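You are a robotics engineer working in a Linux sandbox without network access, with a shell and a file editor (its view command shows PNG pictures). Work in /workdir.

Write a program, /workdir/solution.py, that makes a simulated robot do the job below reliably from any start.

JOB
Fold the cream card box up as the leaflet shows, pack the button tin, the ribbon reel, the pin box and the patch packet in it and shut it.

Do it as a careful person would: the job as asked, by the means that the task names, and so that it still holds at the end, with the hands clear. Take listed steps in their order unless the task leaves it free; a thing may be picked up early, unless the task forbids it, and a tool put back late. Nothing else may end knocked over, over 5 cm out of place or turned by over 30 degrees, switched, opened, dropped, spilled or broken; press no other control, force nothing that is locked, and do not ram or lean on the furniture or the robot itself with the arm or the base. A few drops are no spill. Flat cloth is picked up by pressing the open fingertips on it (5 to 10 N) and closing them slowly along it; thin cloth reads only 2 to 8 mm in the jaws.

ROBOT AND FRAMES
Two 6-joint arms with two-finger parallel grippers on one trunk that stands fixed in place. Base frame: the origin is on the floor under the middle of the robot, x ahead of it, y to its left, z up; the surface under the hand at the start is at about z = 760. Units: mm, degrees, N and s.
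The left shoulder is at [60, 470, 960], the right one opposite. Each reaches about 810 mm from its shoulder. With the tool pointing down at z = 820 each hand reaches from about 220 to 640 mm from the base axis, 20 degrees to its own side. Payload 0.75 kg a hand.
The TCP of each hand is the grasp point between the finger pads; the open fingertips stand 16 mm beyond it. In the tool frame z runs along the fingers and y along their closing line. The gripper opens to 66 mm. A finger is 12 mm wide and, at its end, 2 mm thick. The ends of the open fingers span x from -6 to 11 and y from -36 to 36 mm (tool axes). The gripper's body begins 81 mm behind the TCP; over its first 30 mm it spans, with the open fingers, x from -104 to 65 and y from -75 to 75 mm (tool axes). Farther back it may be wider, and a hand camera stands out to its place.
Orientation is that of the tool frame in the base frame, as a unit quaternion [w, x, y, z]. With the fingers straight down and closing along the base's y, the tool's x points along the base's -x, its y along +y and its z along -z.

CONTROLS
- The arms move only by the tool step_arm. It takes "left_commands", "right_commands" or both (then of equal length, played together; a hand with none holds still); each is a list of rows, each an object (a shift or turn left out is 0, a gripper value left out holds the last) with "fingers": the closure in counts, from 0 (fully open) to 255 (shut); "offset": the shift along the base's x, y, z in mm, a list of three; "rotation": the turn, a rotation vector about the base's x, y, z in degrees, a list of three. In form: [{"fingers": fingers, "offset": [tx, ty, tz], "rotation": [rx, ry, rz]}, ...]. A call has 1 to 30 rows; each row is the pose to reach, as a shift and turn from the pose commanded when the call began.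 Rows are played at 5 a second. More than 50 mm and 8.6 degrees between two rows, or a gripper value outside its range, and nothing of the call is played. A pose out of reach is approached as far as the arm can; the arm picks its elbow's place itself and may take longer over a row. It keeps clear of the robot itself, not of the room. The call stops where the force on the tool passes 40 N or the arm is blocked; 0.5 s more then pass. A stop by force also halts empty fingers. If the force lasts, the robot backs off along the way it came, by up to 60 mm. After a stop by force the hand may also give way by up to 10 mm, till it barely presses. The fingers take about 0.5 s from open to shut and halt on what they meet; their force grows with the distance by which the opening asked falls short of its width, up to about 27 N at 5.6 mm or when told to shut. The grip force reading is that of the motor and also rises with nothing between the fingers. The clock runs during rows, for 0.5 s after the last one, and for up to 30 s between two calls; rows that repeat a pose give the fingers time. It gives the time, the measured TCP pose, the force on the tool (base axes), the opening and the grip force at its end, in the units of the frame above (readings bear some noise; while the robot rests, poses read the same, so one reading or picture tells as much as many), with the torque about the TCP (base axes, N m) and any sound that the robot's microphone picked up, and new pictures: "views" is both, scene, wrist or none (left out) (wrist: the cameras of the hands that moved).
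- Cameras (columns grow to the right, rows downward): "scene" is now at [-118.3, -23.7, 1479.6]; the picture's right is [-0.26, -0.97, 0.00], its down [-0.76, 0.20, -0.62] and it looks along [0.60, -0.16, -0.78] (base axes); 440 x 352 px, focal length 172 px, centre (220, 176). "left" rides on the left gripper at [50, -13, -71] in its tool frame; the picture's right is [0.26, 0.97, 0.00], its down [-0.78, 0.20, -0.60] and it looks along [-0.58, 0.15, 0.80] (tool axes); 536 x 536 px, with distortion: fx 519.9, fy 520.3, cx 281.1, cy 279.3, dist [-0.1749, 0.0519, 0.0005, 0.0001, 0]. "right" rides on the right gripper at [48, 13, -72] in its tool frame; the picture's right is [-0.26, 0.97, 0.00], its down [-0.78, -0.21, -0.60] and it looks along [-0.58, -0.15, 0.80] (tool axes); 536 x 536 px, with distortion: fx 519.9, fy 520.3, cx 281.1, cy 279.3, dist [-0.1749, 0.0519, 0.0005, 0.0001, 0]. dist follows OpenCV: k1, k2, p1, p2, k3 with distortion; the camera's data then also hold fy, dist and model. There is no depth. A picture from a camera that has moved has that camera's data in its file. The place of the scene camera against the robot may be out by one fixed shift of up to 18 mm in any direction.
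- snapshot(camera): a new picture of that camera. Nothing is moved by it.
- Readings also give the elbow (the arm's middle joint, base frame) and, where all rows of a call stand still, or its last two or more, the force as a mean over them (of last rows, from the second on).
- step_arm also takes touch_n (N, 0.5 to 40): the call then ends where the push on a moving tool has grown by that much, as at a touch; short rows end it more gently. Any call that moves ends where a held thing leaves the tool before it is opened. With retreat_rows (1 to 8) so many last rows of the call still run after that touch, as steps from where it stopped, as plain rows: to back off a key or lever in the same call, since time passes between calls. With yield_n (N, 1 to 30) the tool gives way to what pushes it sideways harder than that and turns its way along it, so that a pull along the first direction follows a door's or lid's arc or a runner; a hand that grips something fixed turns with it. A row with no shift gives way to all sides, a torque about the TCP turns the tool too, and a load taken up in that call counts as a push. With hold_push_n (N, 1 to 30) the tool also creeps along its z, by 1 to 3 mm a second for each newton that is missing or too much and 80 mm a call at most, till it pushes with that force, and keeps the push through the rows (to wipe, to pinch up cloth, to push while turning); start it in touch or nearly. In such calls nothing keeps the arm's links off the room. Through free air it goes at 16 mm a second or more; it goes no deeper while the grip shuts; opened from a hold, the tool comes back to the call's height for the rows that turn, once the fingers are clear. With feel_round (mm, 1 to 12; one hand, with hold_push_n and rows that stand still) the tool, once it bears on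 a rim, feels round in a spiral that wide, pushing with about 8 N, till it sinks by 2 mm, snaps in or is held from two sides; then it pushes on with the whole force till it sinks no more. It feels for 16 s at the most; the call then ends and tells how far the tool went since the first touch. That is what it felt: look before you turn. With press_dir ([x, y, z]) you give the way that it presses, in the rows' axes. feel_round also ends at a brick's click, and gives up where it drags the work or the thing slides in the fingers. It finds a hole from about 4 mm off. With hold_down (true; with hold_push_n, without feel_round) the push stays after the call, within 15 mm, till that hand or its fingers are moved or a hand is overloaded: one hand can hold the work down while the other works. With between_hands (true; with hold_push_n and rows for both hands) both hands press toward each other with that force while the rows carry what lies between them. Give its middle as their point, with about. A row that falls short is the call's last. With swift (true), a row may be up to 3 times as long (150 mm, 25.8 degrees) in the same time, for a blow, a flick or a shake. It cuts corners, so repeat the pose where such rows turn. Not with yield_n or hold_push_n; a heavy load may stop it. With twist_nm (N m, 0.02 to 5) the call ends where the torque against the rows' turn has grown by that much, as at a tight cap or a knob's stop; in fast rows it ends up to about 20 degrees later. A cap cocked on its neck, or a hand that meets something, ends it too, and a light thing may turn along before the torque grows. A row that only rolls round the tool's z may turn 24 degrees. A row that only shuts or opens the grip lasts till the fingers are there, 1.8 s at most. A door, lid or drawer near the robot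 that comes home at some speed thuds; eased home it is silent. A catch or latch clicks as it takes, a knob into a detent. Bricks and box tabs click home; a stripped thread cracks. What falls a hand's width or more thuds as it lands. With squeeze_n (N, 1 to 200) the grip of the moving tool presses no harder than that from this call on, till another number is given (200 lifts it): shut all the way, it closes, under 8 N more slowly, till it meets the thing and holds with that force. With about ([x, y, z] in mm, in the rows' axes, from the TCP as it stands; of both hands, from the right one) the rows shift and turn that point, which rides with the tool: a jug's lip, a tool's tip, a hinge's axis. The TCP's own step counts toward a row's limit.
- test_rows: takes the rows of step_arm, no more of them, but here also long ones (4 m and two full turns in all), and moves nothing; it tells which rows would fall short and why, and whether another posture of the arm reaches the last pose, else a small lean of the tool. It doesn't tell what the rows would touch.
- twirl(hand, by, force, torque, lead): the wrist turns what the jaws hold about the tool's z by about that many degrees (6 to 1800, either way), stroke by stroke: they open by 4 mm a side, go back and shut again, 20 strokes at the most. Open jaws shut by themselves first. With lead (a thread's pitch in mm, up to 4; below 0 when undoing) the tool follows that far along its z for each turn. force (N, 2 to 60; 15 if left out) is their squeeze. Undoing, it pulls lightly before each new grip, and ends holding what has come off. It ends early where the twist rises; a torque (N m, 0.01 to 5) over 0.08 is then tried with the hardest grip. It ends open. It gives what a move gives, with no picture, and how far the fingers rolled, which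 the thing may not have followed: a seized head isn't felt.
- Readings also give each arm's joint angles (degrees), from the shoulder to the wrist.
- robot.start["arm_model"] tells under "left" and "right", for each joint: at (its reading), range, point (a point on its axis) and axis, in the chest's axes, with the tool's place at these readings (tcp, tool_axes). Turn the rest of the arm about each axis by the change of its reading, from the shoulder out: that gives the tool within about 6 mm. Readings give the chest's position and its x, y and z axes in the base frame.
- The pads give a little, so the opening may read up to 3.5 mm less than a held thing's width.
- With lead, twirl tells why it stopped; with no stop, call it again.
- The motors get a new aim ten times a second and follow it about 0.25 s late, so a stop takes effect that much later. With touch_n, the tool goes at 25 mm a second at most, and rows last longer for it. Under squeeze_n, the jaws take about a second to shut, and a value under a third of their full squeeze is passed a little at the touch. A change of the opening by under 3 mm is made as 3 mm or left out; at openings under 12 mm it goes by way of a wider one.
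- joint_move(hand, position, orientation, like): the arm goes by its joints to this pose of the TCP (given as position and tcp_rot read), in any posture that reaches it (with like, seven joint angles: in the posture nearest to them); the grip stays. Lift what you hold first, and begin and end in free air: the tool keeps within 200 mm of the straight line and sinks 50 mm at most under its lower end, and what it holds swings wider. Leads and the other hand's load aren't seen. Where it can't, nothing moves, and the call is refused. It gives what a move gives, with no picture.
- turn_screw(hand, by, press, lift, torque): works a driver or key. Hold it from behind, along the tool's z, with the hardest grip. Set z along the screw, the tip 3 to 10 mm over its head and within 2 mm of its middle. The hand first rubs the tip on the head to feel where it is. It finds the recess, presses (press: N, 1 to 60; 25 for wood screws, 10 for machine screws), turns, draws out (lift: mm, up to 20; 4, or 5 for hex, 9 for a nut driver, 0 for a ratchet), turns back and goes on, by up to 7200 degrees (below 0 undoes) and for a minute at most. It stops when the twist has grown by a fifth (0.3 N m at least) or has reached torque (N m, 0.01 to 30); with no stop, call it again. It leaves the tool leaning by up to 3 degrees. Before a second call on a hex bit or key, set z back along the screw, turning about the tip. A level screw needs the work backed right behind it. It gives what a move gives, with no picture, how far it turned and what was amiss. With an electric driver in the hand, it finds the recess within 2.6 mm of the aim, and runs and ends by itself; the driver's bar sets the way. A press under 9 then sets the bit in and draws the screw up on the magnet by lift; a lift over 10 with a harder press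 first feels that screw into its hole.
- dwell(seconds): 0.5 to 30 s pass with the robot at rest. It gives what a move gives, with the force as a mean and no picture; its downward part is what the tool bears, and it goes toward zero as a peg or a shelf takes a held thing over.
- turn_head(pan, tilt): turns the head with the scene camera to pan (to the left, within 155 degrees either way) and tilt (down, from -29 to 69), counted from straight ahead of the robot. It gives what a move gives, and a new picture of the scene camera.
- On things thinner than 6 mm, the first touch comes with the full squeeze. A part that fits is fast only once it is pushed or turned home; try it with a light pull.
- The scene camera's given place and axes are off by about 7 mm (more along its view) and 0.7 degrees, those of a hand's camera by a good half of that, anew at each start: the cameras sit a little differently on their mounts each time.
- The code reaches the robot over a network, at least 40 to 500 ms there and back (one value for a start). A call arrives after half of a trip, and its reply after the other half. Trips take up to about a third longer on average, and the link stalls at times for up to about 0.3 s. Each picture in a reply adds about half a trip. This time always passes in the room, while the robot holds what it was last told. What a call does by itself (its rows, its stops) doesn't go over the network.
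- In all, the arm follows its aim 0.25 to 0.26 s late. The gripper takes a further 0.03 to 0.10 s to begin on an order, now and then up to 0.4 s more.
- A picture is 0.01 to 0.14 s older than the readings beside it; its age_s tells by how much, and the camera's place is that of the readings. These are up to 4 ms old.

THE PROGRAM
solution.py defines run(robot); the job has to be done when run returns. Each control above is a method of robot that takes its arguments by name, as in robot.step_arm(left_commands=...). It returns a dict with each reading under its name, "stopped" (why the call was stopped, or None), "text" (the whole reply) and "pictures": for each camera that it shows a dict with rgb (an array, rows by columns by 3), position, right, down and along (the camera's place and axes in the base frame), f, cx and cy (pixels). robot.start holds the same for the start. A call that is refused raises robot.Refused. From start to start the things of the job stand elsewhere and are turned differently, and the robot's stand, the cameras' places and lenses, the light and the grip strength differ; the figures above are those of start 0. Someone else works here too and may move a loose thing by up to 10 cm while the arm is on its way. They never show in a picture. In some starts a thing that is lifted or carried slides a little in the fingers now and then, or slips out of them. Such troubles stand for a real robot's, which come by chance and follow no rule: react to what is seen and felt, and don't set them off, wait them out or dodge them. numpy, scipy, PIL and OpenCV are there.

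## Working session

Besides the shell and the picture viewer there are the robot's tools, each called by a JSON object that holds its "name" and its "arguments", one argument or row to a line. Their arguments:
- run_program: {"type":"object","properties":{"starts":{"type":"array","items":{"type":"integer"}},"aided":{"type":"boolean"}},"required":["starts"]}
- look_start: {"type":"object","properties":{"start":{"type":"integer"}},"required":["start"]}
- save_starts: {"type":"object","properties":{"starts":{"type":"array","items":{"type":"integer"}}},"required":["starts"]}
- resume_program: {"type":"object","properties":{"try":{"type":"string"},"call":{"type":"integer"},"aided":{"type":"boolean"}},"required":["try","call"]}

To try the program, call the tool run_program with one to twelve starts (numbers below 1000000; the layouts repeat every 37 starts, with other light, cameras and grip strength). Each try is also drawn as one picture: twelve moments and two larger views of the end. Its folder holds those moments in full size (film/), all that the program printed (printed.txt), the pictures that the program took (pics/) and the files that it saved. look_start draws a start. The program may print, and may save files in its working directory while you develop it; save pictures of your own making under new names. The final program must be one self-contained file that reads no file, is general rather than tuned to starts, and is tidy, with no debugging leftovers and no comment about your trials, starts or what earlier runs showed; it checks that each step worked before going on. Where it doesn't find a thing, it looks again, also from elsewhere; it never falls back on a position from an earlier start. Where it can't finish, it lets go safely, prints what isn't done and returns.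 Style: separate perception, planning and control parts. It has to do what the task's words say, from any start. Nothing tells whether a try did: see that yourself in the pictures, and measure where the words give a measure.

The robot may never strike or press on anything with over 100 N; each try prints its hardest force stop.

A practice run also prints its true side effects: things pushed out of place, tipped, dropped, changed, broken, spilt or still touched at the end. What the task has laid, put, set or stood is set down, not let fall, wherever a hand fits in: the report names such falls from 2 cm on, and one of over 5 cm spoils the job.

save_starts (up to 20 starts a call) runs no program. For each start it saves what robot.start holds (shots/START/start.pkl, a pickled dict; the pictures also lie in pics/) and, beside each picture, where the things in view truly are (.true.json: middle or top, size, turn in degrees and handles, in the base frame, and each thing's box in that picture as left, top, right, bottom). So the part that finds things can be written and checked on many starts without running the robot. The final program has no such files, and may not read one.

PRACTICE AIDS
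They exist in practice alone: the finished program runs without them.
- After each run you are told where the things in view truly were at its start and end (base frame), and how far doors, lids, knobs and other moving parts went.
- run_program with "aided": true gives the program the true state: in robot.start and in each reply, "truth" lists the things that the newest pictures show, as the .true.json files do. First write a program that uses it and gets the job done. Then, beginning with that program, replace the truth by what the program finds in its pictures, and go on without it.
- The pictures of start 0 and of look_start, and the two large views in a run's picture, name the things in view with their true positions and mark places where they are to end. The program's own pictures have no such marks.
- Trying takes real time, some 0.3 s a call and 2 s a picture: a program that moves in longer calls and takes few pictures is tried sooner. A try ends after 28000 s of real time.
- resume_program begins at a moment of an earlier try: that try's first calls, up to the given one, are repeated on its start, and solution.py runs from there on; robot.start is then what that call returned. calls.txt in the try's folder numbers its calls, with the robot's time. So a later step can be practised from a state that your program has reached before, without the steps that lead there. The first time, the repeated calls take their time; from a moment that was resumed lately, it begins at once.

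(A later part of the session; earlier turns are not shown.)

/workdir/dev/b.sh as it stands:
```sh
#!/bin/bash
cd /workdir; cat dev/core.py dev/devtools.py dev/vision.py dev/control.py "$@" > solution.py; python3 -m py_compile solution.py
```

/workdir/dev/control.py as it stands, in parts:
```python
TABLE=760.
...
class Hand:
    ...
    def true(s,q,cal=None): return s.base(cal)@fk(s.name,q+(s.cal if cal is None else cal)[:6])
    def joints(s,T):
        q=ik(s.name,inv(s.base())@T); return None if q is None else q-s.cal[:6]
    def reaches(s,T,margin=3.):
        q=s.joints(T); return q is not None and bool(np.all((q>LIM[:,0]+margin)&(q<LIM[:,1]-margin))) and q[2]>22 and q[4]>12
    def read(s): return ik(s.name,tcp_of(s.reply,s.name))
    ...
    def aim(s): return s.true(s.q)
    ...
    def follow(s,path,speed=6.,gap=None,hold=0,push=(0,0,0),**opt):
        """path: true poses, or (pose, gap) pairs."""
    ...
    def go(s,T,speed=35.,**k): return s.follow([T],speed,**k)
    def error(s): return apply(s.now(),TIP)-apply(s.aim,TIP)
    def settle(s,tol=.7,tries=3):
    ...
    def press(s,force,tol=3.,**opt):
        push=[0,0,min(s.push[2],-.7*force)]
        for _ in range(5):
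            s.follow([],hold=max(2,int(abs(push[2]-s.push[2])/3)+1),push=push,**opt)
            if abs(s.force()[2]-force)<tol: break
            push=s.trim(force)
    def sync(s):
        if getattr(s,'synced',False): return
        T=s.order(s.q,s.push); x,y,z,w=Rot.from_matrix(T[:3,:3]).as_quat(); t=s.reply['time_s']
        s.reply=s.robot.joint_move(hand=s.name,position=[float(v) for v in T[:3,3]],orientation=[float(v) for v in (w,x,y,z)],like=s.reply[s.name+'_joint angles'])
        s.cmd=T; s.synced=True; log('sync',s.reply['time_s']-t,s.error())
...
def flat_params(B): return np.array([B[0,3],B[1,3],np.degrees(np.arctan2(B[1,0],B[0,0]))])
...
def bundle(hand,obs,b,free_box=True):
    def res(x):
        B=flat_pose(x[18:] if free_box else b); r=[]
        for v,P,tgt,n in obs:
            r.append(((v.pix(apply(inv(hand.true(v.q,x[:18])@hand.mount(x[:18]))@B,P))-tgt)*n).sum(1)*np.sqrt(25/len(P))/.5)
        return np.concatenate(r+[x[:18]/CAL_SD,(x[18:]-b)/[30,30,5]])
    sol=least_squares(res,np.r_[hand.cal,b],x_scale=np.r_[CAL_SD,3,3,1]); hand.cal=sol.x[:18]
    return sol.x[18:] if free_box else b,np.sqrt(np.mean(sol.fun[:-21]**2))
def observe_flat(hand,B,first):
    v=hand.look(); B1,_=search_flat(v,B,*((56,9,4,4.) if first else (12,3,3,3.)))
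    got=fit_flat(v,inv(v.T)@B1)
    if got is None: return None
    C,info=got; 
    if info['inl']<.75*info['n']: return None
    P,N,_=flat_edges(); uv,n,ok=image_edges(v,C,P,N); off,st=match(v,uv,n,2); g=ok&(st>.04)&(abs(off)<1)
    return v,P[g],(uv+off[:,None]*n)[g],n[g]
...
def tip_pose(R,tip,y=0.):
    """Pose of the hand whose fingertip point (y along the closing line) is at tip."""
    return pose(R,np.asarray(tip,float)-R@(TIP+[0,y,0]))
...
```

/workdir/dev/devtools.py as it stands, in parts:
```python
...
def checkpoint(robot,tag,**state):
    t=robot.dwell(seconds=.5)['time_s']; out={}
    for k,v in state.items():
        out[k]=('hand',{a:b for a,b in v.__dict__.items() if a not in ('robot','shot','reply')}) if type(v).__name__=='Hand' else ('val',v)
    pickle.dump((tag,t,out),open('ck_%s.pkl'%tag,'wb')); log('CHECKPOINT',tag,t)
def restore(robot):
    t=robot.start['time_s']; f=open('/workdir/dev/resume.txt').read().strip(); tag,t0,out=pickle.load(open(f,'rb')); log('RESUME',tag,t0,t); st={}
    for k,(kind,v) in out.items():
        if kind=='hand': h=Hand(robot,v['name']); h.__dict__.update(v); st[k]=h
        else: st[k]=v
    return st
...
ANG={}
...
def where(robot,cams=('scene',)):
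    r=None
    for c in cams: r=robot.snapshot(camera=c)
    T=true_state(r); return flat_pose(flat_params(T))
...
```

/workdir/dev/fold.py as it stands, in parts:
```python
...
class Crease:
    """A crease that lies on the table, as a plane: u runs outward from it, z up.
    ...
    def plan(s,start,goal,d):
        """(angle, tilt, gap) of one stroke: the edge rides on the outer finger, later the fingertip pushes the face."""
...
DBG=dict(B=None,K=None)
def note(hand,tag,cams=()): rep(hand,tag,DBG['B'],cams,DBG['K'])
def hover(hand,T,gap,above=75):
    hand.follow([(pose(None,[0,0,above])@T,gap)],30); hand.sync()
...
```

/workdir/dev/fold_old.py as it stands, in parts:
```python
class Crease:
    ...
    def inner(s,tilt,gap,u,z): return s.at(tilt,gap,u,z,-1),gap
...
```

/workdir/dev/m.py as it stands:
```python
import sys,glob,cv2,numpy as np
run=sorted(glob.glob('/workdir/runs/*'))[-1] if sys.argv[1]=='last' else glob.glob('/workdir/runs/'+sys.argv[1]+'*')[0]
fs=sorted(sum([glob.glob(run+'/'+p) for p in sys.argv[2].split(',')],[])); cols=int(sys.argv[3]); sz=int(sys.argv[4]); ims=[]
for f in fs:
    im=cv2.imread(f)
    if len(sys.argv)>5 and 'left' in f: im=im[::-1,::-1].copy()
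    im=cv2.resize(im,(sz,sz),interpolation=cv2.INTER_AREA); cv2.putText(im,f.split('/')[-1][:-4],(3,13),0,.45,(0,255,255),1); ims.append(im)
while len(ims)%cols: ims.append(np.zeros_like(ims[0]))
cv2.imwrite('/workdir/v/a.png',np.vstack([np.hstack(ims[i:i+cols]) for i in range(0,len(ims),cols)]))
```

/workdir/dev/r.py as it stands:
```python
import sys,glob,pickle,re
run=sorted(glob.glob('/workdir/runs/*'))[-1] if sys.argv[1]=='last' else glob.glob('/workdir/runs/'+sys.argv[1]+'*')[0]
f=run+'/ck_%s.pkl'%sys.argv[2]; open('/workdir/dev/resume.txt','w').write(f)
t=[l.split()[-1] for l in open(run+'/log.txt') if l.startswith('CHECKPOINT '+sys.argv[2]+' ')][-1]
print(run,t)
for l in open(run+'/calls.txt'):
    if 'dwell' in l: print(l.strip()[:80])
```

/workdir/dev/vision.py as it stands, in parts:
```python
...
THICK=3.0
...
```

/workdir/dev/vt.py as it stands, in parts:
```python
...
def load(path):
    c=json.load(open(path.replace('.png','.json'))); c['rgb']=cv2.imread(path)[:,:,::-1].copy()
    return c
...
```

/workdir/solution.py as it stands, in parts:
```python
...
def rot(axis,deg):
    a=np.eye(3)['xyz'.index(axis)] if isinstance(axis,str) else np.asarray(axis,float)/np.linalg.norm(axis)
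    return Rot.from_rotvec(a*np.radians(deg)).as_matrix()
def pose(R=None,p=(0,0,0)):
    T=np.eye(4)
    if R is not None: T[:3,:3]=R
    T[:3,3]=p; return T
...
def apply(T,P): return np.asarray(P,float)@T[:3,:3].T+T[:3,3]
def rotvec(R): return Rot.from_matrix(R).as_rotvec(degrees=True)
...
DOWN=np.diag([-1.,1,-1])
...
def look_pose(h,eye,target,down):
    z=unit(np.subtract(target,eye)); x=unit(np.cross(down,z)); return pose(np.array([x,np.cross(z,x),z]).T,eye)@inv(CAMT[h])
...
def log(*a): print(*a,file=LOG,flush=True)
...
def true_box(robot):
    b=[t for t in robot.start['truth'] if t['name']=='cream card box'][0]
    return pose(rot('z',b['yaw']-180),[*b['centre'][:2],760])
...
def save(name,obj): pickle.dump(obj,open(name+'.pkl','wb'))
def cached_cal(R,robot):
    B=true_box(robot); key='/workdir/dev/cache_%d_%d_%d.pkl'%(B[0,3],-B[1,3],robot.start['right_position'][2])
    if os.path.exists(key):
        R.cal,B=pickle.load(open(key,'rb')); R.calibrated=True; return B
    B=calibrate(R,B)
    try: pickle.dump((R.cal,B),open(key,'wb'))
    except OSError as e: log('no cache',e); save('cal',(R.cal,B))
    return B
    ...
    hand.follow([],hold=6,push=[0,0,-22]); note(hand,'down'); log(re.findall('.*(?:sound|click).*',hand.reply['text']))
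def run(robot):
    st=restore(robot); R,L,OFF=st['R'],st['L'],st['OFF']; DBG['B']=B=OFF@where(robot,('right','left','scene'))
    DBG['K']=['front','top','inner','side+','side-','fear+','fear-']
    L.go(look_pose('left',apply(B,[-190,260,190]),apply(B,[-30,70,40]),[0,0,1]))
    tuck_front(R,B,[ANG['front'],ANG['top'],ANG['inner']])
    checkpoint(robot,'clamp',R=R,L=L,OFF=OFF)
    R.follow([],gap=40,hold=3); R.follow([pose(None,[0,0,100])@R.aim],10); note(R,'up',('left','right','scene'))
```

{"name": "resume_program", "arguments": {
  "try": "030_start19",
  "call": 273,
  "aided": true
}}

```text
start 19: the program ran to its end; ended at 475 s after 32 calls; force stops 7, the hardest at 51 N; side effects: none; picture: runs/032_start19/film.png
truly, at the start (base frame, mm): cream card box middle [395.0, -300.0, 761.0], turned 180.0 degrees; button tin middle [425.0, 136.0, 774.0], turned -106.0 degrees; cream card box inside top [395.0, -302.0, 763.0], turned 180.0 degrees; ribbon reel middle [319.0, 77.0, 774.0], turned -106.0 degrees; pin box middle [402.0, 53.0, 773.0], turned -106.0 degrees; patch packet middle [342.0, 160.0, 774.0], turned -106.0 degrees; cream card box left side middle [517.0, -300.0, 761.0], turned to -0.0 degrees (shut 90.0, open 0.0); cream card box front wall middle [395.0, -183.0, 761.0], turned to -0.0 degrees (shut 90.0, open 0.0); cream card box back wall middle [395.0, -418.0, 761.0], turned to -0.0 degrees (shut 90.0, open 0.0); cream card box left front ear middle [517.0, -183.0, 761.0], turned to -0.0 degrees (shut 90.0, open 0.0); cream card box wall top middle [395.0, -154.0, 761.0], turned to 0.0 degrees (shut 90.0, open 0.0); cream card box left back ear middle [517.0, -417.0, 761.0], turned to 0.0 degrees (shut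 90.0, open 0.0); cream card box right side middle [273.0, -300.0, 761.0], turned to 0.0 degrees (shut 90.0, open 0.0); leaflet middle [673.0, -370.0, 893.0], turned -97.0 degrees; cream card box inner wall middle [395.0, -126.0, 761.0], turned to 0.0 degrees (shut 90.0, open 0.0); wooden tray middle [372.0, 107.0, 766.0], turned -106.0 degrees
truly, at the end (base frame, mm): cream card box middle [377.0, -284.0, 762.0], turned -178.0 degrees; cream card box inside top [377.0, -286.0, 763.0], turned -178.0 degrees; ribbon reel middle [319.0, 77.0, 774.0], turned -106.0 degrees; patch packet middle [342.0, 160.0, 774.0], turned -106.0 degrees; cream card box inner wall middle [373.0, -176.0, 826.0], turned to 71.3 degrees (shut 90.0, open 0.0); cream card box right front ear middle [297.0, -195.0, 795.0], turned to 82.6 degrees (shut 90.0, open 0.0); cream card box wall top middle [372.0, -160.0, 805.0], turned to 9.3 degrees (shut 90.0, open 0.0); cream card box left front ear middle [451.0, -191.0, 795.0], turned to 85.2 degrees (shut 90.0, open 0.0); cream card box front wall middle [373.0, -177.0, 782.0], turned to 52.6 degrees (shut 90.0, open 0.0); cream card box left side middle [482.0, -280.0, 786.0], turned to 70.4 degrees (shut 90.0, open 0.0); cream card box right side middle [272.0, -288.0, 786.0], turned to 71.8 degrees (shut 90.0, open 0.0); cream card box left back ear middle [459.0, -376.0, 795.0], turned to 76.2 degrees (shut 90.0, open 0.0); cream card box right back ear middle [302.0, -382.0, 794.0], turned to 75.3 degrees (shut 90.0, open 0.0); cream card box back wall middle [381.0, -401.0, 761.0], turned to -0.0 degrees (shut 90.0, open 0.0); wooden tray middle [372.0, 107.0, 766.0], turned -106.0 degrees; cream card box lid middle [385.0, -513.0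, 761.0], turned to 0.0 degrees (shut 90.0, open 0.0)
truly, parts that move: cream card box left side turns from 90 (shut) to 0 (open) degrees: -0 at the start, -0 to 91.3 on the way, 70.4 at the end; cream card box front wall turns from 90 (shut) to 0 (open) degrees: -0 at the start, -0 to 102.3 on the way, 52.6 at the end; cream card box back wall turns from 90 (shut) to 0 (open) degrees: -0 at the start, -0 to -0 on the way, -0 at the end; cream card box left front ear turns from 90 (shut) to 0 (open) degrees: -0 at the start, -0 to 143.2 on the way, 85.2 at the end; cream card box wall top turns from 90 (shut) to 0 (open) degrees: 0 at the start, 0 to 13.5 on the way, 9.3 at the end; cream card box left back ear turns from 90 (shut) to 0 (open) degrees: 0 at the start, 0 to 76.4 on the way, 76.2 at the end; cream card box right side turns from 90 (shut) to 0 (open) degrees: 0 at the start, 0 to 90.9 on the way, 71.8 at the end; cream card box inner wall turns from 90 (shut) to 0 (open) degrees: 0 at the start, 0 to 88.7 on the way, 71.3 at the end
```

```bash
cd /workdir && cat $(ls -d runs/* | tail -1)/log.txt; python3 dev/m.py last 'd*_left.jpg,d*_right.jpg' 4 380 flip
```

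```text
RESUME wall 432.1 432.1
D130 [0.6 105.8 80.1] [0.6 156.8 109.6] F [1.8 1.0 1.3] g58.9/0.1 (-4.5 3.2 0.1|-0.0 0.1 0.5) inner=71.1 top=8.7 front=48.9 fear+=72.7 fear-=76.1 side+=65.9 side-=66.8
D145 [-0.6 93.9 72.9] [-0.6 144.9 102.4] F [0.1 0.9 3.1] g58.9/0.0 (-5.4 2.5 -0.0|-0.0 -0.0 0.6) inner=83.1 top=10.0 front=51.6 fear+=74.0 fear-=76.0 side+=66.4 side-=66.8
D160 [-0.6 85.2 69.4] [-0.3 139.2 96.2] F [-4.6 -0.2 11.8] g60.3/0.0 (-5.4 2.4 -0.1|0.0 -0.0 0.6) inner=87.0 top=10.4 front=57.1 fear+=81.1 fear-=81.4 side+=68.6 side-=68.3
D175 [-0.5 76.1 67.5] [-0.2 132.4 89.0] F [-8.1 -3.6 22.1] g60.3/0.0 (-5.3 2.4 -0.1|-0.0 0.0 0.5) inner=86.7 top=10.4 front=65.1 fear+=93.7 fear-=94.0 side+=68.4 side-=68.2
D190 [1.8 57.8 54.9] [2.3 117.4 69.8] F [-3.8 -4.7 16.5] g61.4/0.5 (-2.4 11.5 -0.3|0.0 -0.0 1.2) inner=85.5 top=10.4 front=90.3 fear+=135.8 fear-=136.3 side+=80.6 side-=80.5
D205 [2.3 54.7 52.6] [3.0 114.4 63.8] F [-5.0 -4.0 27.0] g60.8/0.0 (-2.3 11.4 -0.2|0.1 -0.0 1.2) inner=85.3 top=10.7 front=93.4 fear+=142.4 fear-=143.1 side+=84.7 side-=84.8
STOP stopped in row 4 (right hand): the force on the tool passed 
D220 [2.4 55.1 52.7] [3.3 114.8 64.3] F [-0.1 -0.2 4.6] g60.8/0.0 (-1.9 11.5 -0.1|0.1 -0.1 1.2) inner=84.5 top=11.7 front=93.2 fear+=142.4 fear-=143.1 side+=84.9 side-=84.9
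STOP stopped in row 7 (right hand): the force on the tool passed 
D235 [3.5 55.6 52.7] [4.6 115.2 64.5] F [0.4 -0.4 5.8] g60.8/0.1 (-0.9 12.0 -0.2|0.0 -0.0 1.0) inner=84.4 top=11.9 front=93.1 fear+=142.4 fear-=143.0 side+=85.1 side-=85.1
STOP stopped in row 9 (right hand): the force on the tool passed 
g40 [7.2 59.3 52.5] [7.9 105.8 62.4] F [0.2 1.3 4.4] g47.5/0.1 (2.5 15.7 -0.1|0.0 0.0 0.9) inner=84.7 top=12.1 front=92.8 fear+=142.2 fear-=142.8 side+=85.5 side-=85.6
STOP stopped in row 10 (right hand): the force on the tool passed
g30 [11.1 64.7 52.2] [11.6 95.9 58.9] F [-2.5 -0.7 5.8] g31.9/0.0 (6.1 20.4 -0.1|-0.0 0.0 0.6) inner=85.4 top=12.3 front=92.3 fear+=142.2 fear-=141.2 side+=86.3 side-=86.2
STOP stopped in row 10 (right hand): the force on the tool passed
g23 [12.9 67.2 52.1] [13.3 92.4 57.5] F [-1.2 0.1 4.4] g25.7/0.0 (7.6 22.9 -0.0|-0.1 -0.0 0.4) inner=85.9 top=12.4 front=92.0 fear+=141.9 fear-=140.8 side+=86.8 side-=86.7
STOP stopped in row 11 (right hand): the force on the tool passed
g16 [15.5 72.2 51.9] [15.8 88.5 55.5] F [-1.3 -0.1 4.3] g16.7/0.0 (10.1 27.9 -0.1|-0.0 -0.0 0.1) inner=85.6 top=13.4 front=91.9 fear+=142.4 fear-=141.2 side+=87.9 side-=87.7
STOP stopped in row 11 (right hand): the force on the tool passed
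shut [18.8 77.6 50.3] [18.8 77.6 50.3] F [-0.3 -0.2 3.9] g0.0/0.1 (12.9 34.2 -0.0|-0.1 -0.0 -0.2) inner=87.5 top=13.5 front=91.7 fear+=143.0 fear-=141.2 side+=90.9 side-=90.5
[]
down [18.8 77.3 50.2] [18.8 77.3 50.2] F [1.6 1.2 11.0] g0.0/0.1 (12.9 34.2 -0.1|-0.0 0.0 -0.1) inner=87.6 top=13.4 front=91.9 fear+=143.1 fear-=141.3 side+=91.2 side-=90.7
[]
CHECKPOINT clamp 470.2
up [21.7 57.7 151.1] [22.7 96.7 159.7] F [-0.8 0.6 -1.9] g40.0/0.0 (12.0 44.4 -0.1|0.0 -0.0 0.1) inner=71.3 top=9.3 front=52.6 fear+=85.2 fear-=82.6 side+=70.4 side-=71.8
```

View /workdir/v/a.png

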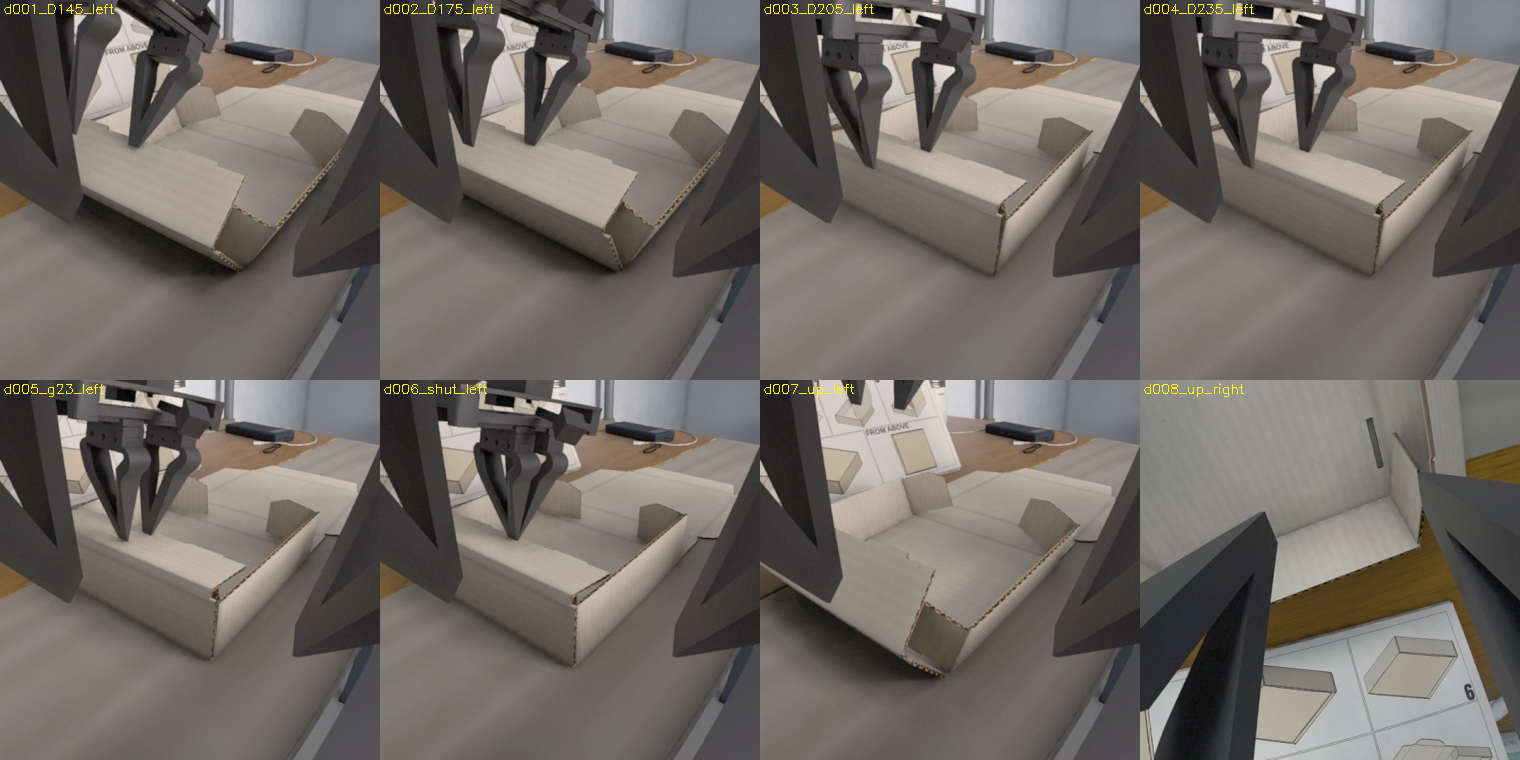

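```bash
cd /workdir && python3 - <<'E'
s=open('dev/control.py').read()
s=s.replace('''    def error(s):''','''    def travel(s,T,gap=None,hold=0):
        """A free move along a line in joint space, arched where that would dip."""
        q0,q1=s.q,s.joints(T); floor=min(s.aim[2,3],T[2,3]); way=[]
        for t in np.linspace(0,1,int(np.abs(q1-q0).max()/3)+2)[1:]:
            W=s.true(q0+t*(q1-q0)); W[2,3]=max(W[2,3],floor)
            way.append(W if s.joints(W) is not None else s.true(q0+t*(q1-q0)))
        keep=[s.aim]
        for W,N in zip(way,way[1:]):
            if np.linalg.norm(N[:3,3]-keep[-1][:3,3])>35 or np.linalg.norm(rotvec(N[:3,:3]@keep[-1][:3,:3].T))>7: keep.append(W)
        return s.follow(keep[1:]+[T],35,gap,hold)
    def error(s):''')
s+='''BODY=np.array([(x,y,-81) for x in (-104,65) for y in (-75,75)]+[(x,y,17) for x in (-6,11) for y in (-36,36)],float)
def lowest(T): return apply(T,BODY)[:,2].min()-TABLE
def left_views(hand,B,count=8):
    found=[]
    for az in (80,105,130):
        for el in (32,48,64):
            for dist in (250,330,430):
                eye=apply(B,[0,70,0]+dist*np.r_[np.cos(np.radians(el))*heading(az),np.sin(np.radians(el))]); target=apply(B,[0,70,0])
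                for roll in range(-180,180,45):
                    T=look_pose('left',eye,target,rot(target-eye,roll)@[0,0,-1.]); q=hand.joints(T)
                    if hand.reaches(T,8) and lowest(T)>90 and T[2,2]<-.35 and abs(q[3])<75 and abs(q[5])<150 and q[4]>20 and T[0,3]>270: found.append((T,q,dist))
    Q=np.array([np.r_[q*[1.5,1,1,1.5,1,.5],dist/6] for _,q,dist in found]); first=np.argmin([np.abs(q-hand.q).sum()-dist for _,q,dist in found]); chosen=[first]
    while len(chosen)<min(count,len(Q)): chosen.append(np.argmax(np.linalg.norm(Q[:,None]-Q[chosen],axis=2).min(1)))
    order=[chosen.pop(0)]
    while chosen: order.append(chosen.pop(np.argmin(np.abs(Q[chosen,:6]-Q[order[-1],:6]).max(1))))
    return [found[k][0] for k in order]
def calibrate_left(hand,B):
    obs=[]; b=flat_params(B)
    for T in left_views(hand,B):
        hand.travel(T,hold=2); o=observe_flat(hand,B,len(obs)<2)
        if o: obs.append(o); _,rms=bundle(hand,obs,b,False)
        log('left view',hand.q,o and (len(o[1]),round(rms,2)))
    hand.calibrated=True
def heading(a): return np.array([np.cos(np.radians(a)),np.sin(np.radians(a))])
'''
s=s.replace("(x[18:]-b)/[30,30,5]])","(x[18:]-b)/[30,30,5]])")
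open('dev/control.py','w').write(s)
open('dev/e12.py','w').write('''def run(robot):
    R=Hand(robot,'right'); L=Hand(robot,'left')
    B=cached_cal(R,robot); R.travel(pose(DOWN,[330,-520,1050]))
    calibrate_left(L,B); log(L.cal); save('calL',L.cal)
''')
E
dev/b.sh dev/e12.py; cd /tmp; python3 -c "
exec(open('/workdir/solution.py').read())
class Rb: pass
for n in (19,3,7,21):
    rb=Rb(); rb.start=pickle.load(open('/workdir/shots/%d/start.pkl'%n,'rb'))
    import json; tj=json.load(open('/workdir/shots/%d/pics/000_scene.true.json'%n)); tj=tj if isinstance(tj,list) else [v for v in tj.values() if isinstance(v,list)][0]
    rb.start['truth']=tj; B=true_box(rb); L=Hand(rb,'left'); print(n,flat_params(B))
    for T in left_views(L,B): print('  ',T[:3,3],L.joints(T),T[:3,2]*10)
" | head -20
```

```text
19 [ 395. -300.    0.]
   [ 296.6 -116.7 1067. ] [-58.2  41.8  35.2 -34.   74.9 -74. ] [-2.3 -6.5 -7.2]
   [ 298.1 -117.6 1067.9] [ -63.7   23.2   73.9  -28.7   29.5 -109.2] [ 1.5 -8.3 -5.4]
   [ 289.  -107.6  939.5] [-59.   33.   80.6 -59.6  35.8 -28.8] [-1.1 -7.9 -6. ]
   [431.1 -26.8 885.9] [-47.9  52.2  42.5 -17.6  72.5  70.4] [-0.6 -3.6 -9.3]
   [447.4  55.9 939.7] [-44.   22.5  90.8 -16.6  30.1 114.4] [ 3.4 -5.2 -7.8]
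   [354.7 -72.1 938.5] [-68.8  46.5  45.3  24.4  72.8  52.5] [ 4.7 -1.1 -8.8]
   [ 328.2 -150.7  978.4] [-72.4  36.1  72.8  63.2  22.2 122.7] [ 5.7 -6.8 -4.6]
   [321.7  51.3 939.7] [-66.   12.4 106.4  38.2  33.9  28.7] [ 5.3 -3.3 -7.8]
3 [ 382. -309.    2.]
   [ 277.3 -129.3 1067. ] [-61.   40.7  37.3 -31.9  71.6 -77.5] [-2.1 -6.6 -7.2]
   [417.4  48.4 940.9] [-31.5  56.9  42.3 -61.7 101.7  10.6] [-6.8 -5.9 -4.3]
   [292.9  38.6 939.4] [-48.1  19.7  95.2 -43.3  57.   29.7] [-2.7 -5.6 -7.8]
   [408.5 -34.7 885.9] [-50.3  48.7  49.2 -16.9  68.2  66.9] [-0.5 -3.6 -9.3]
   [422.   48.5 939.7] [-47.6  20.2  94.4 -10.4  27.6 104.8] [ 3.5 -5.1 -7.8]
   [333.8 -82.6 938.5] [-71.4  48.4  41.6  25.3  76.3  49. ] [ 4.7 -0.9 -8.8]
   [ 310.  -162.2  978.4] [-75.3  37.8  69.6  63.5  27.1 120.7] [ 5.9 -6.6 -4.6]
   [296.5  39.5 939.7] [-70.6  13.1 105.3  41.   37.8  21.4] [ 5.4 -3.1 -7.8]
7 [ 445. -350.    0.]
   [ 295.8 -104.8 1012.6] [-60.8  50.1  24.2 -21.9  87.1 -34. ] [-1.8 -4.4 -8.8]
```

{"name": "run_program", "arguments": {
  "starts": [19],
  "aided": true
}}

```text
start 19: the program ran to its end; ended at 46 s after 18 calls; force stops 0; side effects: none; picture: runs/033_start19/film.png
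truly, at the start (base frame, mm): cream card box middle [395.0, -300.0, 761.0], turned 180.0 degrees; button tin middle [425.0, 136.0, 774.0], turned -106.0 degrees; cream card box inside top [395.0, -302.0, 763.0], turned 180.0 degrees; ribbon reel middle [319.0, 77.0, 774.0], turned -106.0 degrees; pin box middle [402.0, 53.0, 773.0], turned -106.0 degrees; patch packet middle [342.0, 160.0, 774.0], turned -106.0 degrees; cream card box left side middle [517.0, -300.0, 761.0], turned to -0.0 degrees (shut 90.0, open 0.0); cream card box front wall middle [395.0, -183.0, 761.0], turned to -0.0 degrees (shut 90.0, open 0.0); cream card box back wall middle [395.0, -418.0, 761.0], turned to -0.0 degrees (shut 90.0, open 0.0); cream card box left front ear middle [517.0, -183.0, 761.0], turned to -0.0 degrees (shut 90.0, open 0.0); cream card box wall top middle [395.0, -154.0, 761.0], turned to 0.0 degrees (shut 90.0, open 0.0); cream card box left back ear middle [517.0, -417.0, 761.0], turned to 0.0 degrees (shut 90.0, open 0.0); cream card box right side middle [273.0, -300.0, 761.0], turned to 0.0 degrees (shut 90.0, open 0.0); leaflet middle [673.0, -370.0, 893.0], turned -97.0 degrees; cream card box inner wall middle [395.0, -126.0, 761.0], turned to 0.0 degrees (shut 90.0, open 0.0); wooden tray middle [372.0, 107.0, 766.0], turned -106.0 degrees
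truly, at the end (base frame, mm): cream card box middle [395.0, -300.0, 761.0], turned 180.0 degrees; cream card box inside top [395.0, -302.0, 763.0], turned 180.0 degrees; ribbon reel middle [319.0, 77.0, 774.0], turned -106.0 degrees; pin box middle [402.0, 53.0, 773.0], turned -106.0 degrees; patch packet middle [342.0, 160.0, 774.0], turned -106.0 degrees; wooden tray middle [372.0, 107.0, 766.0], turned -106.0 degrees; cream card box inner wall middle [395.0, -126.0, 761.0], turned to 0.0 degrees (shut 90.0, open 0.0); cream card box wall top middle [395.0, -154.0, 761.0], turned to 0.0 degrees (shut 90.0, open 0.0); cream card box right lid wing middle [283.0, -533.0, 761.0], turned to 0.0 degrees (shut 90.0, open 0.0); cream card box right front ear middle [273.0, -183.0, 761.0], turned to -0.0 degrees (shut 90.0, open 0.0); cream card box lid middle [395.0, -530.0, 761.0], turned to 0.0 degrees (shut 90.0, open 0.0); cream card box front wall middle [395.0, -183.0, 761.0], turned to -0.0 degrees (shut 90.0, open 0.0); cream card box right back ear middle [273.0, -417.0, 761.0], turned to 0.0 degrees (shut 90.0, open 0.0); cream card box back wall middle [395.0, -418.0, 761.0], turned to -0.0 degrees (shut 90.0, open 0.0); cream card box lid flap middle [395.0, -637.0, 761.0], turned to 0.0 degrees (shut 90.0, open 0.0); cream card box left lid wing middle [507.0, -533.0, 761.0], turned to 0.0 degrees (shut 90.0, open 0.0)
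truly, parts that move: cream card box left side turns from 90 (shut) to 0 (open) degrees: -0 at the start, -0 to -0 on the way, -0 at the end; cream card box front wall turns from 90 (shut) to 0 (open) degrees: -0 at the start, -0 to -0 on the way, -0 at the end; cream card box back wall turns from 90 (shut) to 0 (open) degrees: -0 at the start, -0 to -0 on the way, -0 at the end; cream card box left front ear turns from 90 (shut) to 0 (open) degrees: -0 at the start, -0 to -0 on the way, -0 at the end; cream card box wall top turns from 90 (shut) to 0 (open) degrees: 0 at the start, 0 to 0 on the way, 0 at the end; cream card box left back ear turns from 90 (shut) to 0 (open) degrees: 0 at the start, 0 to 0 on the way, 0 at the end; cream card box right side turns from 90 (shut) to 0 (open) degrees: 0 at the start, 0 to 0 on the way, 0 at the end; cream card box inner wall turns from 90 (shut) to 0 (open) degrees: 0 at the start, 0 to 0 on the way, 0 at the end
```

```bash
cd /workdir && cat $(ls -d runs/* | tail -1)/log.txt
```

```text
left view [-57.7  45.3  28.8 -34.   77.9 -74.8] (272, np.float64(0.16))
left view [ -58.4   52.5   53.7  -32.5   19.2 -151.1] None
left view [-37.5  27.3  98.4 -74.4  66.9  22.5] (395, np.float64(0.18))
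left view [-47.3  54.2  38.  -18.   74.7  68.8] (262, np.float64(0.23))
left view [-43.7  22.2  91.2 -17.5  29.4 113.4] (326, np.float64(0.24))
left view [-68.9  45.8  46.8  24.3  71.4  50.5] (222, np.float64(0.25))
left view [-72.4  36.   73.3  64.   21.5 120. ] (187, np.float64(0.27))
left view [-66.   12.3 106.8  38.3  33.1  26.8] (415, np.float64(0.25))
[-0.3 -0.7 -0.   0.7  0.6  1.6 -0.1 -0.1 -0.   1.6  0.3 -5.4  0.3  0.6 -0.   9.9 -2.6  0.8]
```

```bash
cd /workdir && cp runs/033_start19/calL.pkl dev/calL19.pkl && python3 - <<'E'
s=open('dev/fold.py').read()
s=s[:s.index('def heading')]
s+='''def wall_point(angle,radius): return np.array([0,THICK/2])+radius*heading(angle)+THICK/2*heading(angle-90)
HEM=np.array([-1.3,59.2])
def hem_point(direction,radius): return HEM+radius*heading(direction)+THICK/2*heading(direction-90)
def span(c,inner,outer,lean=0.):
    """Pose and gap with the fingertips at two points of the crease's plane; lean turns the hand about the line between them."""
    d=np.subtract(outer,inner); gap=float(np.linalg.norm(d)); tilt=np.degrees(np.arctan2(d[1],d[0]))
    R=rot(c.axis,tilt)@rot(c.out,lean)@c.R
    return tip_pose(R,c.origin+inner[0]*c.out+[0,0,inner[1]],-c.sign*gap/2),gap
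def stand(B,x,y,dz=0.,turn=0.): return tip_pose(B[:3,:3]@rot('z',turn)@DOWN,apply(B,[x,y,THICK+dz]))
def drag(hand,B,goal,at=(0,0)):
    hover(hand,stand(B,*at),66); hand.follow([stand(B,*at,7)],10); hand.follow([stand(B,*at)],2); hand.press(12)
    hand.follow([stand(goal,*at)],8,push=hand.push); hand.follow([stand(goal,*at,5)],2); hand.follow([stand(goal,*at,90)],15)
def left_plan(c,rest,tilt,lean):
    up=heading(180-tilt); raise_=[]; push=[]
    for a in np.linspace(rest-8,90,8):
        P=wall_point(a,36); raise_.append(span(c,P+66*up,P,lean))
    for D,z in ((160,35),(170,33),(180,30),(190,27),(200,24),(210,21)):
        P=np.array([THICK/2,z]); gap=np.linalg.solve(np.c_[up,-heading(D)],hem_point(D,0)-P)[0]
        push.append(span(c,P+min(gap,66)*up,P,lean))
    return raise_,push
def tuck_front(R,L,B,rest):
    def options():
        for tilt in (30,35,40,45,50):
            for lean in (0,-12,-24):
                for flip in (True,False):
                    c=Crease(B,'front',-55,flip); plan=left_plan(c,rest,tilt,lean)
                    if all(L.reaches(T) for T,_ in plan[0]+plan[1]): log('left',tilt,lean,flip,L.joints(plan[0][0][0])); yield plan
    raise_,push=next(options())
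    hover(R,stand(B,20,-45),66); R.follow([stand(B,20,-45,7)],10); R.follow([stand(B,20,-45)],2); R.press(20)
    T=raise_[0][0]; L.travel(T@pose(None,[0,0,-90]),66); L.sync(); L.follow([T],10)
    for part in (raise_[1:4],raise_[4:6],raise_[6:]): L.follow(part,4); note(L,'raise',('right',))
    for k,w in enumerate(push): L.follow([w],3,squeeze_n=27); note(L,'push%d'%k,('left',) if k in (0,5) else ())
    checkpoint(R.robot,'held',R=R,L=L,B=B)
def nutcracker(R,L,B):
    c=Crease(B,'front',55)
    def at(D,r,tilt,slack,up=0):
        Q=hem_point(D,r)+[0,up]; gap=min(66,(THICK/2+slack-Q[0])/np.cos(np.radians(tilt))); return span(c,Q,Q+gap*heading(tilt))
    R.follow([stand(B,20,-45,5)],2); R.follow([stand(B,20,-45,90)],15); R.follow([at(205,40,0,12,45)],15); R.follow([at(205,40,0,12,5)],8); note(R,'above',('left',))
    for D,tilt,slack in ((215,0,10),(225,0,5),(235,3,3),(245,6,2),(255,8,2),(265,8,2)):
        R.follow([at(D,40,tilt,slack)],3,push=[0,0,-5],squeeze_n=27); note(R,'D%d'%D,('left',) if D in (225,255) else ())
    R.follow([at(270,42,8,2)[0]],3,gap=0,hold=5,push=[0,0,-8]); note(R,'shut',('left',)); log(re.findall('.*(?:sound|click).*',R.reply['text']))
    R.follow([],hold=6,push=[0,0,-22]); note(R,'down'); log(re.findall('.*(?:sound|click).*',R.reply['text']))
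'''
open('dev/fold.py','w').write(s)
open('dev/e11.py','w').write('''def run(robot):
    st=restore(robot); R,L,OFF=st['R'],st['L'],st['OFF']; DBG['B']=B=OFF@where(robot,('right','left','scene'))
    L.cal=pickle.load(open('/workdir/dev/calL19.pkl','rb')); L.calibrated=True
    DBG['K']=['front','top','inner','side+','side-','fear+','fear-']
    L.travel(pose(DOWN,[330,120,1020]))
    drag(R,B,pose(None,[-10,60,0])@B); DBG['B']=B=OFF@where(robot,('right','scene')); log(flat_params(B))
    checkpoint(robot,'dragged',R=R,L=L,OFF=OFF)
    tuck_front(R,L,B,ANG['front'])
''')
E
dev/b.sh dev/fold.py dev/e11.py; python3 dev/r.py 030 wall | tail -1; grep -n "axis=" dev/fold.py | head -2
```

```text
273 432.1 s dwell
7:        _,p,d,poly=PANELS[name]; s.out=B[:3,:3]@[*d,0]; s.axis=np.cross(s.out,[0,0,1])
81:        return 1e9 if any(q is None for q in Q) or np.abs(np.diff(Q,axis=0)).max()>90 else np.abs(np.array(Q)[:,5]).max()
```

{"name": "resume_program", "arguments": {
  "try": "030_start19",
  "call": 273,
  "aided": true
}}

```text
start 19: the program ran to its end; ended at 482 s after 37 calls; force stops 0; side effects: kit is still touched; kit front is still touched; kit inner is still touched; picture: runs/034_start19/film.png
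truly, at the start (base frame, mm): cream card box middle [395.0, -300.0, 761.0], turned 180.0 degrees; button tin middle [425.0, 136.0, 774.0], turned -106.0 degrees; cream card box inside top [395.0, -302.0, 763.0], turned 180.0 degrees; ribbon reel middle [319.0, 77.0, 774.0], turned -106.0 degrees; pin box middle [402.0, 53.0, 773.0], turned -106.0 degrees; patch packet middle [342.0, 160.0, 774.0], turned -106.0 degrees; cream card box left side middle [517.0, -300.0, 761.0], turned to -0.0 degrees (shut 90.0, open 0.0); cream card box front wall middle [395.0, -183.0, 761.0], turned to -0.0 degrees (shut 90.0, open 0.0); cream card box back wall middle [395.0, -418.0, 761.0], turned to -0.0 degrees (shut 90.0, open 0.0); cream card box left front ear middle [517.0, -183.0, 761.0], turned to -0.0 degrees (shut 90.0, open 0.0); cream card box wall top middle [395.0, -154.0, 761.0], turned to 0.0 degrees (shut 90.0, open 0.0); cream card box left back ear middle [517.0, -417.0, 761.0], turned to 0.0 degrees (shut 90.0, open 0.0); cream card box right side middle [273.0, -300.0, 761.0], turned to 0.0 degrees (shut 90.0, open 0.0); leaflet middle [673.0, -370.0, 893.0], turned -97.0 degrees; cream card box inner wall middle [395.0, -126.0, 761.0], turned to 0.0 degrees (shut 90.0, open 0.0); wooden tray middle [372.0, 107.0, 766.0], turned -106.0 degrees
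truly, at the end (base frame, mm): cream card box middle [357.0, -287.0, 761.0], turned -175.0 degrees; button tin middle [425.0, 136.0, 774.0], turned -106.0 degrees; cream card box inside top [357.0, -289.0, 763.0], turned -175.0 degrees; ribbon reel middle [319.0, 77.0, 774.0], turned -106.0 degrees; cream card box right front ear middle [270.0, -199.0, 796.0], turned to 77.7 degrees (shut 90.0, open 0.0); cream card box inner wall middle [349.0, -192.0, 824.0], turned to 88.5 degrees (shut 90.0, open 0.0); cream card box wall top middle [347.0, -171.0, 810.0], turned to 2.2 degrees (shut 90.0, open 0.0); cream card box front wall middle [348.0, -184.0, 784.0], turned to 62.8 degrees (shut 90.0, open 0.0); cream card box back wall middle [367.0, -404.0, 761.0], turned to 0.0 degrees (shut 90.0, open 0.0); cream card box left back ear middle [444.0, -375.0, 795.0], turned to 76.2 degrees (shut 90.0, open 0.0); cream card box left side middle [462.0, -278.0, 785.0], turned to 68.8 degrees (shut 90.0, open 0.0); cream card box right side middle [251.0, -296.0, 785.0], turned to 68.8 degrees (shut 90.0, open 0.0); cream card box right back ear middle [285.0, -389.0, 795.0], turned to 75.3 degrees (shut 90.0, open 0.0); cream card box lid middle [376.0, -515.0, 762.0], turned to -0.0 degrees (shut 90.0, open 0.0); cream card box left lid wing middle [488.0, -509.0, 762.0], turned to 0.0 degrees (shut 90.0, open 0.0); cream card box right lid wing middle [265.0, -528.0, 762.0], turned to 0.0 degrees (shut 90.0, open 0.0)
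truly, parts that move: cream card box left side turns from 90 (shut) to 0 (open) degrees: -0 at the start, -0 to 68.8 on the way, 68.8 at the end; cream card box front wall turns from 90 (shut) to 0 (open) degrees: -0 at the start, -0 to 85.1 on the way, 62.8 at the end; cream card box back wall turns from 90 (shut) to 0 (open) degrees: -0 at the start, -0 to -0 on the way, 0 at the end; cream card box left front ear turns from 90 (shut) to 0 (open) degrees: -0 at the start, -0 to 72.7 on the way, 72.5 at the end; cream card box wall top turns from 90 (shut) to 0 (open) degrees: 0 at the start, 0 to 8.7 on the way, 2.2 at the end; cream card box left back ear turns from 90 (shut) to 0 (open) degrees: 0 at the start, 0 to 76.4 on the way, 76.2 at the end; cream card box right side turns from 90 (shut) to 0 (open) degrees: 0 at the start, 0 to 68.8 on the way, 68.8 at the end; cream card box inner wall turns from 90 (shut) to 0 (open) degrees: 0 at the start, 0 to 88.5 on the way, 88.5 at the end
```

```bash
cd /workdir && cat $(ls -d runs/* | tail -1)/log.txt; python3 dev/m.py last 'd*_left.jpg,d*_right.jpg' 5 300
```

```text
RESUME wall 432.1 432.1
[ 360.1 -283.     2.6]
CHECKPOINT dragged 450.2
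left 35 -12 True [-71.5  57.8  50.9   4.9  34.3  96.8]
sync 0.8999999999999773 [-0.7 -1.2 -0.8]
raise [-53.3 111.9 29.6] [-53.1 57.5 67.2] F [-2.3 7.7 0.5] g66.1/0.1 (-4.8 3.4 -0.2|0.0 0.1 0.4) inner=58.0 top=8.7 front=55.0 fear+=72.5 fear-=75.8 side+=65.9 side-=66.8
raise [-53.2 104.5 32.9] [-52.7 50.0 70.3] F [-2.2 10.4 0.6] g66.1/0.2 (-4.9 3.4 -0.2|0.0 0.1 0.5) inner=58.0 top=8.7 front=68.6 fear+=72.5 fear-=79.7 side+=65.5 side-=66.8
raise [-53.0 95.6 35.0] [-52.5 41.1 72.4] F [-3.1 11.3 2.4] g66.1/0.0 (-4.9 3.4 -0.2|0.1 0.1 0.5) inner=58.0 top=7.3 front=84.9 fear+=72.5 fear-=93.4 side+=65.5 side-=66.8
push0 [-53.3 95.7 33.6] [-52.9 41.2 71.0] F [-2.9 7.8 1.7] g66.1/0.0 (-4.9 3.3 -0.2|0.0 0.1 0.5) inner=58.0 top=7.3 front=84.8 fear+=72.5 fear-=93.3 side+=65.5 side-=66.8
push1 [-53.3 95.0 33.5] [-52.9 41.9 70.3] F [0.3 -1.5 2.8] g64.6/11.7 (-4.8 3.0 -0.2|0.1 0.1 0.6) inner=62.2 top=4.7 front=84.2 fear+=72.5 fear-=92.4 side+=65.6 side-=66.9
push2 [-53.6 96.2 32.3] [-53.1 49.4 64.7] F [0.4 2.8 4.0] g56.9/20.0 (-4.1 -2.3 -0.0|-0.1 0.1 1.9) inner=82.1 top=2.2 front=69.1 fear+=72.5 fear-=80.2 side+=67.6 side-=67.5
push3 [-53.6 97.2 31.3] [-53.1 51.9 63.0] F [-2.3 5.3 2.6] g55.3/22.2 (-3.7 -2.9 -0.2|-0.0 0.0 2.1) inner=85.7 top=2.2 front=65.6 fear+=72.5 fear-=78.8 side+=68.1 side-=68.1
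push4 [-53.5 97.3 31.0] [-53.1 52.3 62.8] F [-1.5 5.6 4.9] g55.1/21.0 (-3.7 -3.2 -0.1|0.0 0.0 2.0) inner=86.7 top=2.2 front=64.5 fear+=72.5 fear-=78.4 side+=68.3 side-=68.3
push5 [-53.7 97.3 30.7] [-53.1 53.0 62.3] F [-1.6 5.4 6.6] g54.4/25.0 (-3.5 -3.8 -0.2|-0.1 0.0 2.2) inner=88.1 top=2.2 front=63.1 fear+=72.5 fear-=77.8 side+=68.6 side-=68.6
CHECKPOINT held 482.3
```

```bash
cd /workdir && python3 - <<'E'
s=open('dev/fold.py').read()
a=s.index('def left_plan'); b=s.index('def nutcracker')
s=s[:a]+'''def left_plan(c,rest,tilt,lean):
    up=heading(132); raise_=[]; push=[]
    for a in np.linspace(rest-8,90,8):
        P=wall_point(a,np.interp(a,[60,90],[38,48])); raise_.append(span(c,P+66*up,P,lean))
    for D in (145,155,165,175,185,195,205,215):
        Q=hem_point(D,29); t=np.interp(D,[165,205],[48,tilt]); gap=(THICK/2+np.interp(D,[165,205],[0,2])-Q[0])/np.cos(np.radians(t))
        push.append(span(c,Q,Q+gap*heading(-t),lean))
    return raise_,push
def tuck_front(R,L,B,rest):
    def options():
        for tilt in (30,35,40,45):
            for lean in (0,-12,-24):
                for flip in (True,False):
                    c=Crease(B,'front',-55,flip); plan=left_plan(c,rest,tilt,lean)
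                    if all(L.reaches(T) for T,_ in plan[0]+plan[1]): log('left',tilt,lean,flip,L.joints(plan[0][0][0])); yield plan
    raise_,push=next(options()); inward=-B[:3,1]
    hover(R,stand(B,20,-45),66); R.follow([stand(B,20,-45,7)],10); R.follow([stand(B,20,-45)],2); R.press(20)
    T=raise_[0][0]; L.travel(T@pose(None,[0,0,-90]),66); L.sync(); L.follow([T],10)
    L.follow(raise_[1:],4,push=3*inward); note(L,'raise',('right',)); shift=np.zeros(3)
    for _ in range(2):
        shift=-L.error(); L.follow([pose(None,shift)@raise_[-1][0]],2,hold=1,push=3*inward); note(L,'fix')
    for k,(T,g) in enumerate(push):
        L.follow([(pose(None,shift)@T,g)],3,squeeze_n=27,push=3*inward-[0,0,min(8,2*k)]); note(L,'push%d'%k,('scene',) if k in (0,3,5,7) else ())
    checkpoint(R.robot,'held',R=R,L=L,B=B)
'''+s[b:]
open('dev/fold.py','w').write(s)
open('dev/e11.py','w').write('''def run(robot):
    st=restore(robot); R,L,OFF=st['R'],st['L'],st['OFF']; DBG['B']=B=OFF@where(robot,('right','scene'))
    DBG['K']=['front','top','inner','side+','side-','fear+','fear-']
    tuck_front(R,L,B,ANG['front'])
''')
E
dev/b.sh dev/fold.py dev/e11.py; python3 dev/r.py 034 dragged | tail -2
```

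```text
287 450.2 s dwell
310 482.3 s dwell
```

{"name": "resume_program", "arguments": {
  "try": "034_start19",
  "call": 287,
  "aided": true
}}

```text
start 19: the program ran to its end; ended at 492 s after 29 calls; force stops 0; side effects: kit is still touched; kit front is still touched; kit inner is still touched; picture: runs/035_start19/film.png
truly, at the start (base frame, mm): cream card box middle [395.0, -300.0, 761.0], turned 180.0 degrees; button tin middle [425.0, 136.0, 774.0], turned -106.0 degrees; cream card box inside top [395.0, -302.0, 763.0], turned 180.0 degrees; ribbon reel middle [319.0, 77.0, 774.0], turned -106.0 degrees; pin box middle [402.0, 53.0, 773.0], turned -106.0 degrees; patch packet middle [342.0, 160.0, 774.0], turned -106.0 degrees; cream card box left side middle [517.0, -300.0, 761.0], turned to -0.0 degrees (shut 90.0, open 0.0); cream card box front wall middle [395.0, -183.0, 761.0], turned to -0.0 degrees (shut 90.0, open 0.0); cream card box back wall middle [395.0, -418.0, 761.0], turned to -0.0 degrees (shut 90.0, open 0.0); cream card box left front ear middle [517.0, -183.0, 761.0], turned to -0.0 degrees (shut 90.0, open 0.0); cream card box wall top middle [395.0, -154.0, 761.0], turned to 0.0 degrees (shut 90.0, open 0.0); cream card box left back ear middle [517.0, -417.0, 761.0], turned to 0.0 degrees (shut 90.0, open 0.0); cream card box right side middle [273.0, -300.0, 761.0], turned to 0.0 degrees (shut 90.0, open 0.0); leaflet middle [673.0, -370.0, 893.0], turned -97.0 degrees; cream card box inner wall middle [395.0, -126.0, 761.0], turned to 0.0 degrees (shut 90.0, open 0.0); wooden tray middle [372.0, 107.0, 766.0], turned -106.0 degrees
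truly, at the end (base frame, mm): cream card box middle [355.0, -280.0, 761.0], turned -177.0 degrees; cream card box inside top [355.0, -282.0, 763.0], turned -177.0 degrees; ribbon reel middle [319.0, 77.0, 774.0], turned -106.0 degrees; patch packet middle [342.0, 160.0, 774.0], turned -106.0 degrees; cream card box right front ear middle [273.0, -209.0, 794.0], turned to 114.1 degrees (shut 90.0, open 0.0); cream card box wall top middle [350.0, -195.0, 816.0], turned to 7.2 degrees (shut 90.0, open 0.0); cream card box inner wall middle [352.0, -220.0, 822.0], turned to 69.8 degrees (shut 90.0, open 0.0); cream card box front wall middle [350.0, -191.0, 787.0], turned to 95.7 degrees (shut 90.0, open 0.0); cream card box left back ear middle [438.0, -371.0, 794.0], turned to 76.3 degrees (shut 90.0, open 0.0); cream card box back wall middle [362.0, -397.0, 761.0], turned to 0.0 degrees (shut 90.0, open 0.0); cream card box left side middle [459.0, -274.0, 786.0], turned to 73.0 degrees (shut 90.0, open 0.0); cream card box right side middle [251.0, -286.0, 786.0], turned to 73.7 degrees (shut 90.0, open 0.0); cream card box right back ear middle [283.0, -380.0, 794.0], turned to 75.4 degrees (shut 90.0, open 0.0); cream card box lid middle [368.0, -509.0, 761.0], turned to -0.0 degrees (shut 90.0, open 0.0); cream card box left lid wing middle [480.0, -506.0, 762.0], turned to 0.0 degrees (shut 90.0, open 0.0); cream card box right lid wing middle [256.0, -519.0, 762.0], turned to 0.0 degrees (shut 90.0, open 0.0)
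truly, parts that move: cream card box left side turns from 90 (shut) to 0 (open) degrees: -0 at the start, -0 to 73 on the way, 73 at the end; cream card box front wall turns from 90 (shut) to 0 (open) degrees: -0 at the start, -0 to 95.7 on the way, 95.7 at the end; cream card box back wall turns from 90 (shut) to 0 (open) degrees: -0 at the start, -0 to -0 on the way, 0 at the end; cream card box left front ear turns from 90 (shut) to 0 (open) degrees: -0 at the start, -0 to 95.7 on the way, 95.7 at the end; cream card box wall top turns from 90 (shut) to 0 (open) degrees: 0 at the start, 0 to 8.7 on the way, 7.2 at the end; cream card box left back ear turns from 90 (shut) to 0 (open) degrees: 0 at the start, 0 to 76.4 on the way, 76.3 at the end; cream card box right side turns from 90 (shut) to 0 (open) degrees: 0 at the start, 0 to 73.7 on the way, 73.7 at the end; cream card box inner wall turns from 90 (shut) to 0 (open) degrees: 0 at the start, 0 to 69.8 on the way, 69.8 at the end
```

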